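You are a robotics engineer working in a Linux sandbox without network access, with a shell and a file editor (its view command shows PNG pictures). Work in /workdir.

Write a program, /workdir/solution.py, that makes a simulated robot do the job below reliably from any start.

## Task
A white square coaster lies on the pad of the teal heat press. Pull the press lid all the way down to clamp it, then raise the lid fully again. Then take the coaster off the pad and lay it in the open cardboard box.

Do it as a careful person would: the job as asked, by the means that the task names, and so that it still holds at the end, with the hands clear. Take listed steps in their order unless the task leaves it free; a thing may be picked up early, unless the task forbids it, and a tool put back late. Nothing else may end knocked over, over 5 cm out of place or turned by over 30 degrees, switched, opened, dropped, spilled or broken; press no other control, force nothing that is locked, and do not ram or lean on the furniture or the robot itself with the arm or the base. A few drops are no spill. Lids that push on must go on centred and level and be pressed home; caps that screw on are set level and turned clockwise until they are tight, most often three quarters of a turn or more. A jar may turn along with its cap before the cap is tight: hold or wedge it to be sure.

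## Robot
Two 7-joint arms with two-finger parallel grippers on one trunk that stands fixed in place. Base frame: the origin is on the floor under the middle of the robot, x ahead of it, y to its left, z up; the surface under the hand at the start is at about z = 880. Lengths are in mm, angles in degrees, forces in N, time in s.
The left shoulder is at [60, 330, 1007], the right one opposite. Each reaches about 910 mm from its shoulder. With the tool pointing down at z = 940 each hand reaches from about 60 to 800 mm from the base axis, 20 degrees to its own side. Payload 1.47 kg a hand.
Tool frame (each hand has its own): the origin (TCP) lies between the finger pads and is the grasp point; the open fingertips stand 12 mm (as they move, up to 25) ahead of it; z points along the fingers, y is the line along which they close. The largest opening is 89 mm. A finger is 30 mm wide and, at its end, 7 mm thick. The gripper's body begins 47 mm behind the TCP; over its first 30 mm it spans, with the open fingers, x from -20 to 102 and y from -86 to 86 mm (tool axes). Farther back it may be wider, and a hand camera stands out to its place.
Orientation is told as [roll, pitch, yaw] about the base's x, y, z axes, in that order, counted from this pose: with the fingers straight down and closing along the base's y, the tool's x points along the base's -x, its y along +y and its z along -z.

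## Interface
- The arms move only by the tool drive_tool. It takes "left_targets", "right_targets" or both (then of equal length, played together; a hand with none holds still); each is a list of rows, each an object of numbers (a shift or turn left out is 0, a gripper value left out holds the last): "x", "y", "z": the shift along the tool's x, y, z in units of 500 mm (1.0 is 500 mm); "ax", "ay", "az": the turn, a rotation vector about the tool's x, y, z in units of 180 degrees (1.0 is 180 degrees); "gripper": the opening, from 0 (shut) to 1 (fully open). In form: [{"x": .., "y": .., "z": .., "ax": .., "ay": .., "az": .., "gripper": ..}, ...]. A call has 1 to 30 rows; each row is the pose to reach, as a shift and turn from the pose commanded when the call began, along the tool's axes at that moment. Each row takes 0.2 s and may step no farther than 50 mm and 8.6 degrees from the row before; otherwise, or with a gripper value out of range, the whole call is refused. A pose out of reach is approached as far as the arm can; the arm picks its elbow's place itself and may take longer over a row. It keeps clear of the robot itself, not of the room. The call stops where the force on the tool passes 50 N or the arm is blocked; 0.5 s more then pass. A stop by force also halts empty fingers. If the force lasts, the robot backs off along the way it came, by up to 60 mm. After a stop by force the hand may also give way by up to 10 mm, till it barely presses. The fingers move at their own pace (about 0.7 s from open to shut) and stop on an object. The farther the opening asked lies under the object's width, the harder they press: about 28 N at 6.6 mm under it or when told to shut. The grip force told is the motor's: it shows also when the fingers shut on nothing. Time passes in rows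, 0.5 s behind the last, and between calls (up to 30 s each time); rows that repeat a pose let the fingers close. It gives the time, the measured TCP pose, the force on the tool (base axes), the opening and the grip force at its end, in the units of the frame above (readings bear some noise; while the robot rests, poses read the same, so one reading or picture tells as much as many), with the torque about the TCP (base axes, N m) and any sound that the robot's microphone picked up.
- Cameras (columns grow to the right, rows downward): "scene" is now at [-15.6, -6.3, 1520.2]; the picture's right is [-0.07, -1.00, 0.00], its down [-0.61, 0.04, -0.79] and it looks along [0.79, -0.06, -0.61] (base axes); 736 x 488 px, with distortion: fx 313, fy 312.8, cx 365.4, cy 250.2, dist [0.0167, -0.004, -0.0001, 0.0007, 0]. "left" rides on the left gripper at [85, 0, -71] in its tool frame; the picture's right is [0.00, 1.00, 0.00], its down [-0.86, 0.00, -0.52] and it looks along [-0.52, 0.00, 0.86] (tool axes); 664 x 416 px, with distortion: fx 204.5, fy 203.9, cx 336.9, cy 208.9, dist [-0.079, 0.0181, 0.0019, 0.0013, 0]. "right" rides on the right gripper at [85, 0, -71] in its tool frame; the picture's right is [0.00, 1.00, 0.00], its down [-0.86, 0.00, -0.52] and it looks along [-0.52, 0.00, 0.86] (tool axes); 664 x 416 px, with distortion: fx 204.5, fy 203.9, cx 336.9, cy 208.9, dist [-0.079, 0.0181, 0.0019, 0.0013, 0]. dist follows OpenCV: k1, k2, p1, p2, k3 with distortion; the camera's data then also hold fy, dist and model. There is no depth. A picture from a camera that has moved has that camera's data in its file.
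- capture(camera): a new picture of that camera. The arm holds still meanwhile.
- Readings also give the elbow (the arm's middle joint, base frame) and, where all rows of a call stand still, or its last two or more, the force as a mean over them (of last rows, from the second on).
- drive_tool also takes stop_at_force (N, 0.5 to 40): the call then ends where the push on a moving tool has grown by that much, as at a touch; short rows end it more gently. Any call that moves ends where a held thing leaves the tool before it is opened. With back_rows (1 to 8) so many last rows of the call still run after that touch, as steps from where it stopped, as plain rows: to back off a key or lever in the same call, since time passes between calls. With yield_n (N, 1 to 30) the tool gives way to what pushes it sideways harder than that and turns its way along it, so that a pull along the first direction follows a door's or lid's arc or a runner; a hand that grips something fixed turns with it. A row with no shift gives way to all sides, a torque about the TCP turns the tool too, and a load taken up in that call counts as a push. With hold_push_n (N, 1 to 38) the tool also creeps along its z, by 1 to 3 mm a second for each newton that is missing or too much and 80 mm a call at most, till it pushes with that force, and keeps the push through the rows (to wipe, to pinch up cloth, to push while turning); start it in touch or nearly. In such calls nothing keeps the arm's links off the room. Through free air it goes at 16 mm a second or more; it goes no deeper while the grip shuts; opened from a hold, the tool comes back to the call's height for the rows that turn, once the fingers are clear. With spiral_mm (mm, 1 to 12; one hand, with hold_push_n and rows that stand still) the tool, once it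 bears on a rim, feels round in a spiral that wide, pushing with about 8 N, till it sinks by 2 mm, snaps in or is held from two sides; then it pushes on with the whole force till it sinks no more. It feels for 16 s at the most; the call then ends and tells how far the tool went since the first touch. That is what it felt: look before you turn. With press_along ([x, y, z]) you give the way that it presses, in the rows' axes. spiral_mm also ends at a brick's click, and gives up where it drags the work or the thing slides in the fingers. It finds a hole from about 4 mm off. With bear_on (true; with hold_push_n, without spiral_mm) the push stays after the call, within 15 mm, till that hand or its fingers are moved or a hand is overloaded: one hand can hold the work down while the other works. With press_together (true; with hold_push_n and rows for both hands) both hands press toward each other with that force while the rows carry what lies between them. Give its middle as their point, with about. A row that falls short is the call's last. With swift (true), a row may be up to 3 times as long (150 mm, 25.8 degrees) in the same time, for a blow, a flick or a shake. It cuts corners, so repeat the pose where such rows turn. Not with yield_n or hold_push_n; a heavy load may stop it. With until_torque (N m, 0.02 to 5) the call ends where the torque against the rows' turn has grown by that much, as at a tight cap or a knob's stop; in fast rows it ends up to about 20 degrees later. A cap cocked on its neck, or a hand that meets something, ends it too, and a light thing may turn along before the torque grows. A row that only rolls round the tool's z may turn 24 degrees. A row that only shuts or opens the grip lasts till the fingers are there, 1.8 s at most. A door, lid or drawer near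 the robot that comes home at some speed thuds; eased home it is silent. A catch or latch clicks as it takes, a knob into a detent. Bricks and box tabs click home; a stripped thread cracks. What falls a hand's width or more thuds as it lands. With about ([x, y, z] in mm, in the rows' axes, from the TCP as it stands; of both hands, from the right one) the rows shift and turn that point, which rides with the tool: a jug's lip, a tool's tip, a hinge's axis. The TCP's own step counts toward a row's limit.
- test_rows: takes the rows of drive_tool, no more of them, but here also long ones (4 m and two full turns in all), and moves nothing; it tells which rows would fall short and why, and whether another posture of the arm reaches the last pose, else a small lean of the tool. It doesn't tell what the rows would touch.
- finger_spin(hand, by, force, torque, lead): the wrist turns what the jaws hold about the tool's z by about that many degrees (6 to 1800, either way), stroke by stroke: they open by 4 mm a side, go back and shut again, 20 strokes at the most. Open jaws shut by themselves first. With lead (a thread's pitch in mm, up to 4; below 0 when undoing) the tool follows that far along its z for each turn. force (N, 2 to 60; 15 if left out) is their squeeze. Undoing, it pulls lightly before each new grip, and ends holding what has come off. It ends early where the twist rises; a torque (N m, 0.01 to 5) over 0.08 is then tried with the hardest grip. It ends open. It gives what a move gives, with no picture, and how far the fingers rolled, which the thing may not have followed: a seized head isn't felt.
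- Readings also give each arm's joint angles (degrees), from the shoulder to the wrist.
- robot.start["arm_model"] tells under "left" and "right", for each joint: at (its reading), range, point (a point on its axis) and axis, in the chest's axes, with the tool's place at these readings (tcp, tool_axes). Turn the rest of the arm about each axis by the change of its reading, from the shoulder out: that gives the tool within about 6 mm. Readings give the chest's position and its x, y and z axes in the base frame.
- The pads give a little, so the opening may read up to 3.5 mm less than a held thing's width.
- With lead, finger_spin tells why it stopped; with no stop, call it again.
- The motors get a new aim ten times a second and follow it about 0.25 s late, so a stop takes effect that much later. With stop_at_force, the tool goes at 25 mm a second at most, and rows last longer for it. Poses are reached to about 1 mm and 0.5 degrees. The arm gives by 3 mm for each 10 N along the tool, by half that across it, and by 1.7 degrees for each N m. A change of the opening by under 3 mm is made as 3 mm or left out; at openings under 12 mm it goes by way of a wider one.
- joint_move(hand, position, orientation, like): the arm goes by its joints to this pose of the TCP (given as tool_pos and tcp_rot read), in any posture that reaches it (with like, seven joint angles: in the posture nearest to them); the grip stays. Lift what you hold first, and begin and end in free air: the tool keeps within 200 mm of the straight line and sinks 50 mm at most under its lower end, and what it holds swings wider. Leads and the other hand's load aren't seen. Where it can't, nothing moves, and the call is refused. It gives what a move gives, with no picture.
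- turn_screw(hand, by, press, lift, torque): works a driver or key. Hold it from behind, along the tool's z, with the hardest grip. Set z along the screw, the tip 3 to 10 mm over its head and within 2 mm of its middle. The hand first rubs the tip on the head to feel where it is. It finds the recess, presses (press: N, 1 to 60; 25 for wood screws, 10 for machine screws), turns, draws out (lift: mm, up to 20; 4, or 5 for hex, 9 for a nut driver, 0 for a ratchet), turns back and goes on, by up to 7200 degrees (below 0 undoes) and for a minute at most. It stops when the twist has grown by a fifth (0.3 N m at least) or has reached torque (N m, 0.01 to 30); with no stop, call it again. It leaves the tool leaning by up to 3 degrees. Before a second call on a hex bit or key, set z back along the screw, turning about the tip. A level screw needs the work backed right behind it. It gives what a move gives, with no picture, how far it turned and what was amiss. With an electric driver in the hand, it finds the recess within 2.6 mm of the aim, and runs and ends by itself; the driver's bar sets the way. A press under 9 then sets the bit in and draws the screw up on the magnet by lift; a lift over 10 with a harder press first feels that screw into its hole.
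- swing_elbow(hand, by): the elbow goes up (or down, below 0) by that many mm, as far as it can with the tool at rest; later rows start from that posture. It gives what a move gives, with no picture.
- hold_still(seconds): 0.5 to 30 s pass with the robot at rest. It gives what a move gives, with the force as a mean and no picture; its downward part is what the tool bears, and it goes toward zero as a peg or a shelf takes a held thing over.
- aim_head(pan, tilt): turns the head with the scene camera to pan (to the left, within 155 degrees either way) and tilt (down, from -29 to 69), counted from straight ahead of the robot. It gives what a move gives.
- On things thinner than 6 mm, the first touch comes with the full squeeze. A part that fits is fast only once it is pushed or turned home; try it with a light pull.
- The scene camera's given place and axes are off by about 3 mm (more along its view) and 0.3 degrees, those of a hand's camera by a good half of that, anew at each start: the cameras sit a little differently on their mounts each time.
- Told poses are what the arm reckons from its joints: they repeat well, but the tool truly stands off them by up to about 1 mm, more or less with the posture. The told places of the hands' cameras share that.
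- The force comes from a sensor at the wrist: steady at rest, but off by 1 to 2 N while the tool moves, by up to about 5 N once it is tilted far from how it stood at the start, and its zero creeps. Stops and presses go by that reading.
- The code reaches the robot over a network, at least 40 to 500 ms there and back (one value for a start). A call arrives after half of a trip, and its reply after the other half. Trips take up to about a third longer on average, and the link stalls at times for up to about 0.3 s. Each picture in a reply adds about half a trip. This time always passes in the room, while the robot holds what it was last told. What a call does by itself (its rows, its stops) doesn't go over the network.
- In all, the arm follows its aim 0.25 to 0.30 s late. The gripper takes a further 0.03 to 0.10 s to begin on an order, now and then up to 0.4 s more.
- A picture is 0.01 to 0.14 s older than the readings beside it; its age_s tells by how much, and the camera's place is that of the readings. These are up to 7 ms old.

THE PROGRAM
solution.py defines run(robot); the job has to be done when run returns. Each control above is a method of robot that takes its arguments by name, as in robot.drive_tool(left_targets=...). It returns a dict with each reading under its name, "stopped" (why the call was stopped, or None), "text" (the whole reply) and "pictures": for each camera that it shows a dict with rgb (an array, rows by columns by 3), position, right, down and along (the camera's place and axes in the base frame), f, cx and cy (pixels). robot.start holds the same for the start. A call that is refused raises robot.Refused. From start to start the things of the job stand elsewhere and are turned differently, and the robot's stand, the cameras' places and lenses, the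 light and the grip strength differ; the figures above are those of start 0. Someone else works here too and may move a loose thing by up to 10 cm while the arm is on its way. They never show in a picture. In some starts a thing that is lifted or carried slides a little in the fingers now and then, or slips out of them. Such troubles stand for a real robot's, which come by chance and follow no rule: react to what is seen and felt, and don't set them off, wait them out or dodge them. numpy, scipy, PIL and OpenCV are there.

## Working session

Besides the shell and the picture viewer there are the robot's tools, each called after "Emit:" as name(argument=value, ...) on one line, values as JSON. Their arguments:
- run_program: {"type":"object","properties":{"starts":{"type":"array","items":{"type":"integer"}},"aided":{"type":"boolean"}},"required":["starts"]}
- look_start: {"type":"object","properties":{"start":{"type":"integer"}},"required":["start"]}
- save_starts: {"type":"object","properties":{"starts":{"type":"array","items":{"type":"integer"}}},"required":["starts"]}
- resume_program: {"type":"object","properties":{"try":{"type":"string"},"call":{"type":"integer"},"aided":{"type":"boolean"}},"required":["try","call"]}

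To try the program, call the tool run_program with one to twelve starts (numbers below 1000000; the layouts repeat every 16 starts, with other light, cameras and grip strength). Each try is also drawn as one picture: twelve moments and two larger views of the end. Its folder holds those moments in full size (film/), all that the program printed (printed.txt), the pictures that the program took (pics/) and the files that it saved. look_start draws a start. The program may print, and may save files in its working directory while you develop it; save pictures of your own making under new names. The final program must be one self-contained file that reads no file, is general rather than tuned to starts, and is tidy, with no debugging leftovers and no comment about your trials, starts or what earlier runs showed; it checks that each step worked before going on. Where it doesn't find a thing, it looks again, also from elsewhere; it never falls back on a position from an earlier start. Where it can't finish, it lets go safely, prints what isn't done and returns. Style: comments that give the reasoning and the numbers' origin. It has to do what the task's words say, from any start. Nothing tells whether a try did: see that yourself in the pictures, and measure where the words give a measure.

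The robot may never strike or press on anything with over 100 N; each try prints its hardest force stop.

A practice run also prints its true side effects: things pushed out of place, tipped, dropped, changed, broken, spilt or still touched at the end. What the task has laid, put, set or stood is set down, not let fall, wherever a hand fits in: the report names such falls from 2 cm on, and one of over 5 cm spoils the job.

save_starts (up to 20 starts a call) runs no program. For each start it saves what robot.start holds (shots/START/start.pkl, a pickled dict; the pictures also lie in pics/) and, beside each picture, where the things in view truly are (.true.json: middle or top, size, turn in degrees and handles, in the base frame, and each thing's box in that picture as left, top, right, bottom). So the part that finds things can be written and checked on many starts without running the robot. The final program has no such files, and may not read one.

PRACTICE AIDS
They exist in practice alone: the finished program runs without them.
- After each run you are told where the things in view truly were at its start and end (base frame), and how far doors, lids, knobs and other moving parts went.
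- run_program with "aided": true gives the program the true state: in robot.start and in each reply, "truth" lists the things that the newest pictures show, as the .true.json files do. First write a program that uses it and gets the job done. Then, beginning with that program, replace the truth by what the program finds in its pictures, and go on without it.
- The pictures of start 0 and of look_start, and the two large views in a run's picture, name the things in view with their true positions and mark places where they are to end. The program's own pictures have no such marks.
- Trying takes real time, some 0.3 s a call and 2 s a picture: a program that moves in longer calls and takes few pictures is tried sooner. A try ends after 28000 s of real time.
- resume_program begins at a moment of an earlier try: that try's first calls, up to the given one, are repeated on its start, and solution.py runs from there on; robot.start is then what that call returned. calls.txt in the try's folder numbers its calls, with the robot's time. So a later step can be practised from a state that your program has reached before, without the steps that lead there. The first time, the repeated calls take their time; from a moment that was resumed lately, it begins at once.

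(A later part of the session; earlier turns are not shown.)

```bash
cd /workdir && for d in runs/036_start40* runs/037_start4*; do echo "== $d: $(cat $d/printed.txt | tr '\n' '|')"; done; echo; cat runs/037_start413/calls.txt | cut -c1-170 | head -100
```

```text
== runs/036_start400: Done: the lid was clamped and raised again, and the coaster lies in the box.|
== runs/036_start401: Done: the lid was clamped and raised again, and the coaster lies in the box.|
== runs/036_start402: Done: the lid was clamped and raised again, and the coaster lies in the box.|
== runs/036_start403: Done: the lid was clamped and raised again, and the coaster lies in the box.|
== runs/036_start404: Done: the lid was clamped and raised again, and the coaster lies in the box.|
== runs/036_start405: Done: the lid was clamped and raised again, and the coaster lies in the box.|
== runs/036_start406: Done: the lid was clamped and raised again, and the coaster lies in the box.|
== runs/036_start407: Done: the lid was clamped and raised again, and the coaster lies in the box.|
== runs/037_start408: Done: the lid was clamped and raised again, and the coaster lies in the box.|
== runs/037_start409: Done: the lid was clamped and raised again, and the coaster lies in the box.|
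== runs/037_start410: Done: the lid was clamped and raised again, and the coaster lies in the box.|
== runs/037_start411: Done: the lid was clamped and raised again, and the coaster lies in the box.|
== runs/037_start412: Done: the lid was clamped and raised again, and the coaster lies in the box.|
== runs/037_start413: Done: the lid was clamped and raised again, and the coaster lies in the box.|
== runs/037_start414: Done: the lid was clamped and raised again, and the coaster lies in the box.|
== runs/037_start415: Done: the lid was clamped and raised again, and the coaster lies in the box.|

1 0.3 s capture
2 4.0 s drive_tool
3 4.2 s capture
4 4.4 s capture
5 5.4 s drive_tool
6 7.9 s drive_tool
7 9.3 s drive_tool
8 10.9 s drive_tool
9 12.4 s drive_tool
10 13.9 s drive_tool
11 15.4 s drive_tool
12 16.2 s drive_tool
13 17.1 s drive_tool
14 18.0 s drive_tool
15 18.8 s drive_tool
16 19.7 s drive_tool
17 20.6 s drive_tool
18 21.4 s drive_tool
19 22.3 s drive_tool
20 23.2 s drive_tool
21 24.1 s drive_tool
22 25.5 s drive_tool
23 27.0 s drive_tool
24 28.4 s drive_tool
25 29.9 s drive_tool
26 30.8 s drive_tool
27 31.6 s drive_tool
28 32.5 s drive_tool
29 33.4 s drive_tool
30 34.2 s drive_tool
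31 35.1 s drive_tool
32 36.0 s drive_tool
33 36.9 s drive_tool
34 37.8 s drive_tool
35 38.7 s drive_tool
36 39.5 s drive_tool
37 41.0 s drive_tool
38 42.8 s drive_tool
39 44.5 s drive_tool
40 44.6 s capture
41 48.6 s drive_tool
42 48.7 s capture
43 49.7 s capture
44 49.9 s capture
45 50.2 s capture
46 53.6 s drive_tool
47 56.0 s drive_tool
48 56.1 s capture
49 58.1 s drive_tool
50 60.8 s drive_tool
51 61.0 s capture
52 62.0 s drive_tool
53 63.1 s drive_tool
54 63.3 s capture
55 64.5 s drive_tool
56 67.3 s drive_tool
57 67.4 s capture
58 69.5 s drive_tool
59 70.5 s drive_tool
60 71.5 s drive_tool
61 71.6 s capture
62 73.3 s drive_tool
63 73.4 s capture
64 75.5 s drive_tool
65 77.5 s drive_tool
66 78.6 s drive_tool
67 80.5 s drive_tool
68 82.3 s drive_tool
69 83.5 s drive_tool
70 84.5 s drive_tool
71 86.6 s drive_tool
72 87.7 s drive_tool
73 89.1 s drive_tool
74 89.2 s capture
75 91.3 s drive_tool
76 93.3 s drive_tool
77 93.5 s capture
78 94.7 s capture
79 95.0 s capture
80 96.2 s drive_tool
81 96.3 s capture
82 103.4 s drive_tool
83 103.5 s capture
84 106.0 s drive_tool
85 110.1 s drive_tool
86 111.8 s drive_tool
87 113.6 s drive_tool
88 113.7 s capture
89 114.0 s capture
```

View /workdir/runs/037_start413/film.png

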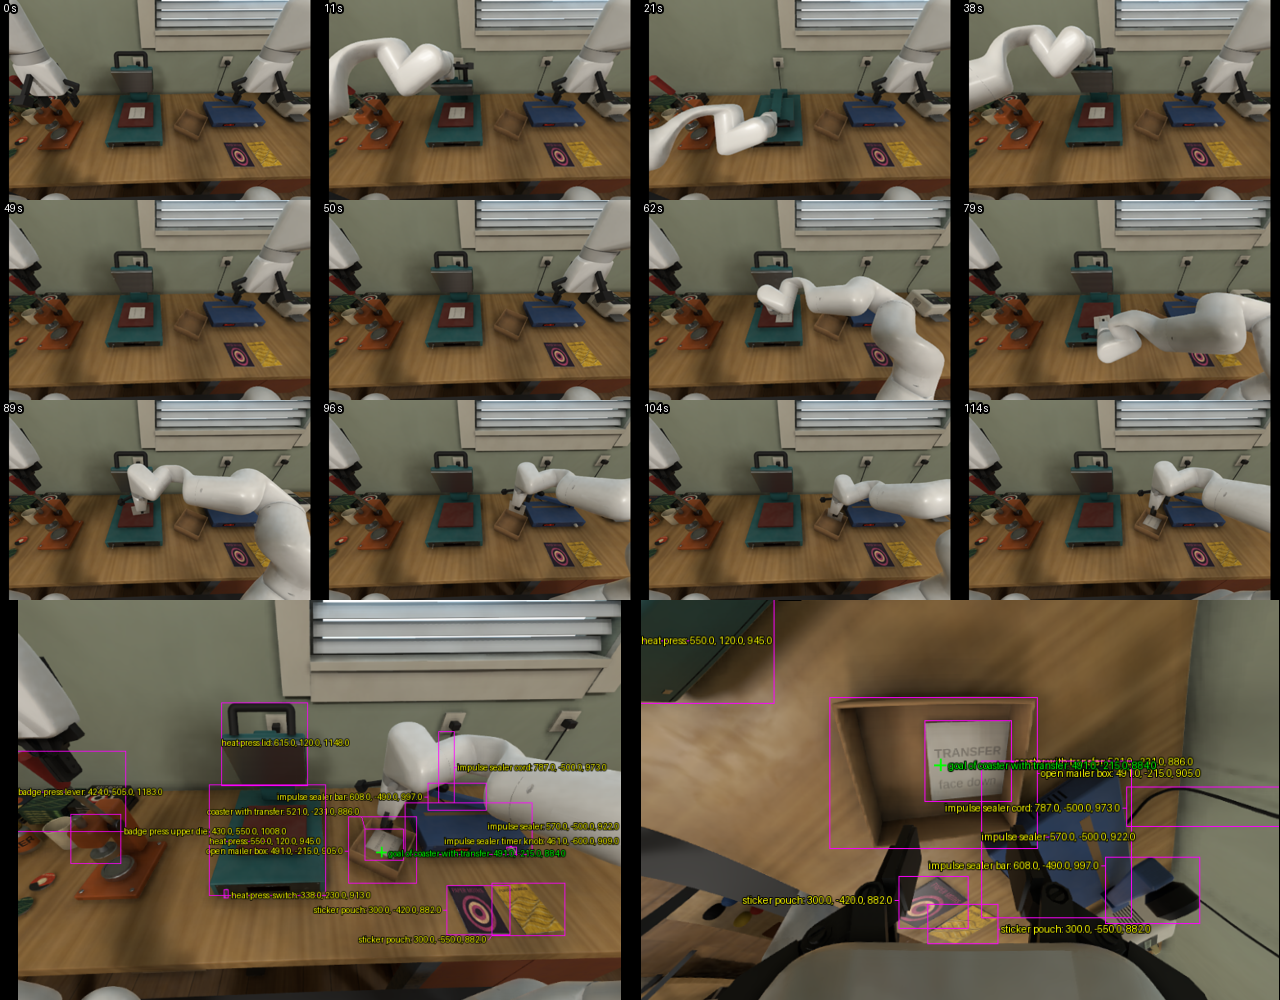

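```bash
cd /workdir && grep -nEi "open\(|pickle|truth|imwrite|\.save|debug|trial|start [0-9]|earlier run|TODO" solution.py; echo "grep done"; sed -n 1,90p solution.py
```

```text
grep done
"""Clamp a coaster in the heat press, raise the lid, and lay the coaster in the box.

The left hand works the lid. The right hand moves the coaster. That is 95 mm
square, wider than the jaws open, so it has to be taken by its faces: a fingertip
slides it over the pad's edge, the jaws pinch the overhang, stand the coaster on
its far edge and take a deep grip. In the box it is stood on its edge again and
lowered flat on one finger.

Lengths are in mm, angles in degrees, forces in N, all in the base frame.
"""
from collections import namedtuple
from itertools import chain, product

import cv2
import numpy as np
from scipy.optimize import least_squares
from scipy.spatial.transform import Rotation

# Sizes of the things, as measured on them. Where they stand is found in pictures.
TABLE = 880.0                        # the surface under the hands, from the task
BASE_TOP = TABLE + 63                # the teal base of the press
PAD_TOP = TABLE + 75                 # the red pad on it
PAD_SIZE = (200.0, 200.0, 12.0)
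BASE_SIZE = (400.0, 300.0)
HINGE_FROM_PAD = (165.0, 50.0)       # behind and above the middle of the pad's top
BAR_RADIUS = 310.0                   # from the hinge to the handle's bar
BAR_LEAD = 6.0                       # the bar stands that much above the lid's angle
BAR_THICKNESS = 22.0
LID_OPEN = 65.0
SIDE, THICKNESS = 95.0, 4.0          # the coaster
COASTER_SIZE = (SIDE, SIDE, THICKNESS)
BOX_INSIDE = (162.0, 142.0)
BOX_WALL = 4.0
BOX_FLOOR = TABLE + 4
BOX_RIM = TABLE + 50

X, Y, Z = np.eye(3)
Pose = namedtuple("Pose", "at axes")  # a point, and a 3 x 3 matrix with axes as columns


class Trouble(Exception):
    """A step did not come out as planned."""


def cos(degrees):
    return np.cos(np.radians(degrees))


def sin(degrees):
    return np.sin(np.radians(degrees))


def unit(vector):
    return vector / np.linalg.norm(vector, axis=-1, keepdims=True)


def level(yaw):
    """Axes of a thing that lies flat, turned by yaw."""
    return Rotation.from_euler("z", yaw, degrees=True).as_matrix()


def heading(vector):
    return np.degrees(np.arctan2(vector[1], vector[0]))


def nearest_side(yaw, to=0.0):
    """Of the four headings of a rectangle's sides, the one nearest to `to`."""
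    return to + (yaw - to + 45) % 90 - 45


# ---------------------------------------------------------------- seeing

# What a fit may change, of the shifts along a slab's own x, y, z and the turns about them.
IN_PLANE, ANY_HEIGHT, ANY_POSE = (0, 1, 5), (0, 1, 2, 5), range(6)


class View:
    """A picture with its camera model and its colour measures.

    Colours are judged by the logarithms of channel ratios, which shade and
    exposure leave alone. Measured as (red/green, green/blue): the pad has
    (0.55..0.8, 0..0.3), the teal (below -0.4, about 0), the coaster
    (-0.05..0.13, 0..0.15), wood and cardboard (0.15..0.37, 0.35..0.6).
    """

    def __init__(self, picture):
        self.origin = np.asarray(picture["position"], float)
        self.axes = np.array([picture[k] for k in ("right", "down", "along")], float)
        self.focal = np.array([picture["f"], picture.get("fy", picture["f"])], float)
        # The given centre counts from the corner of the first pixel, arrays from its middle.
```

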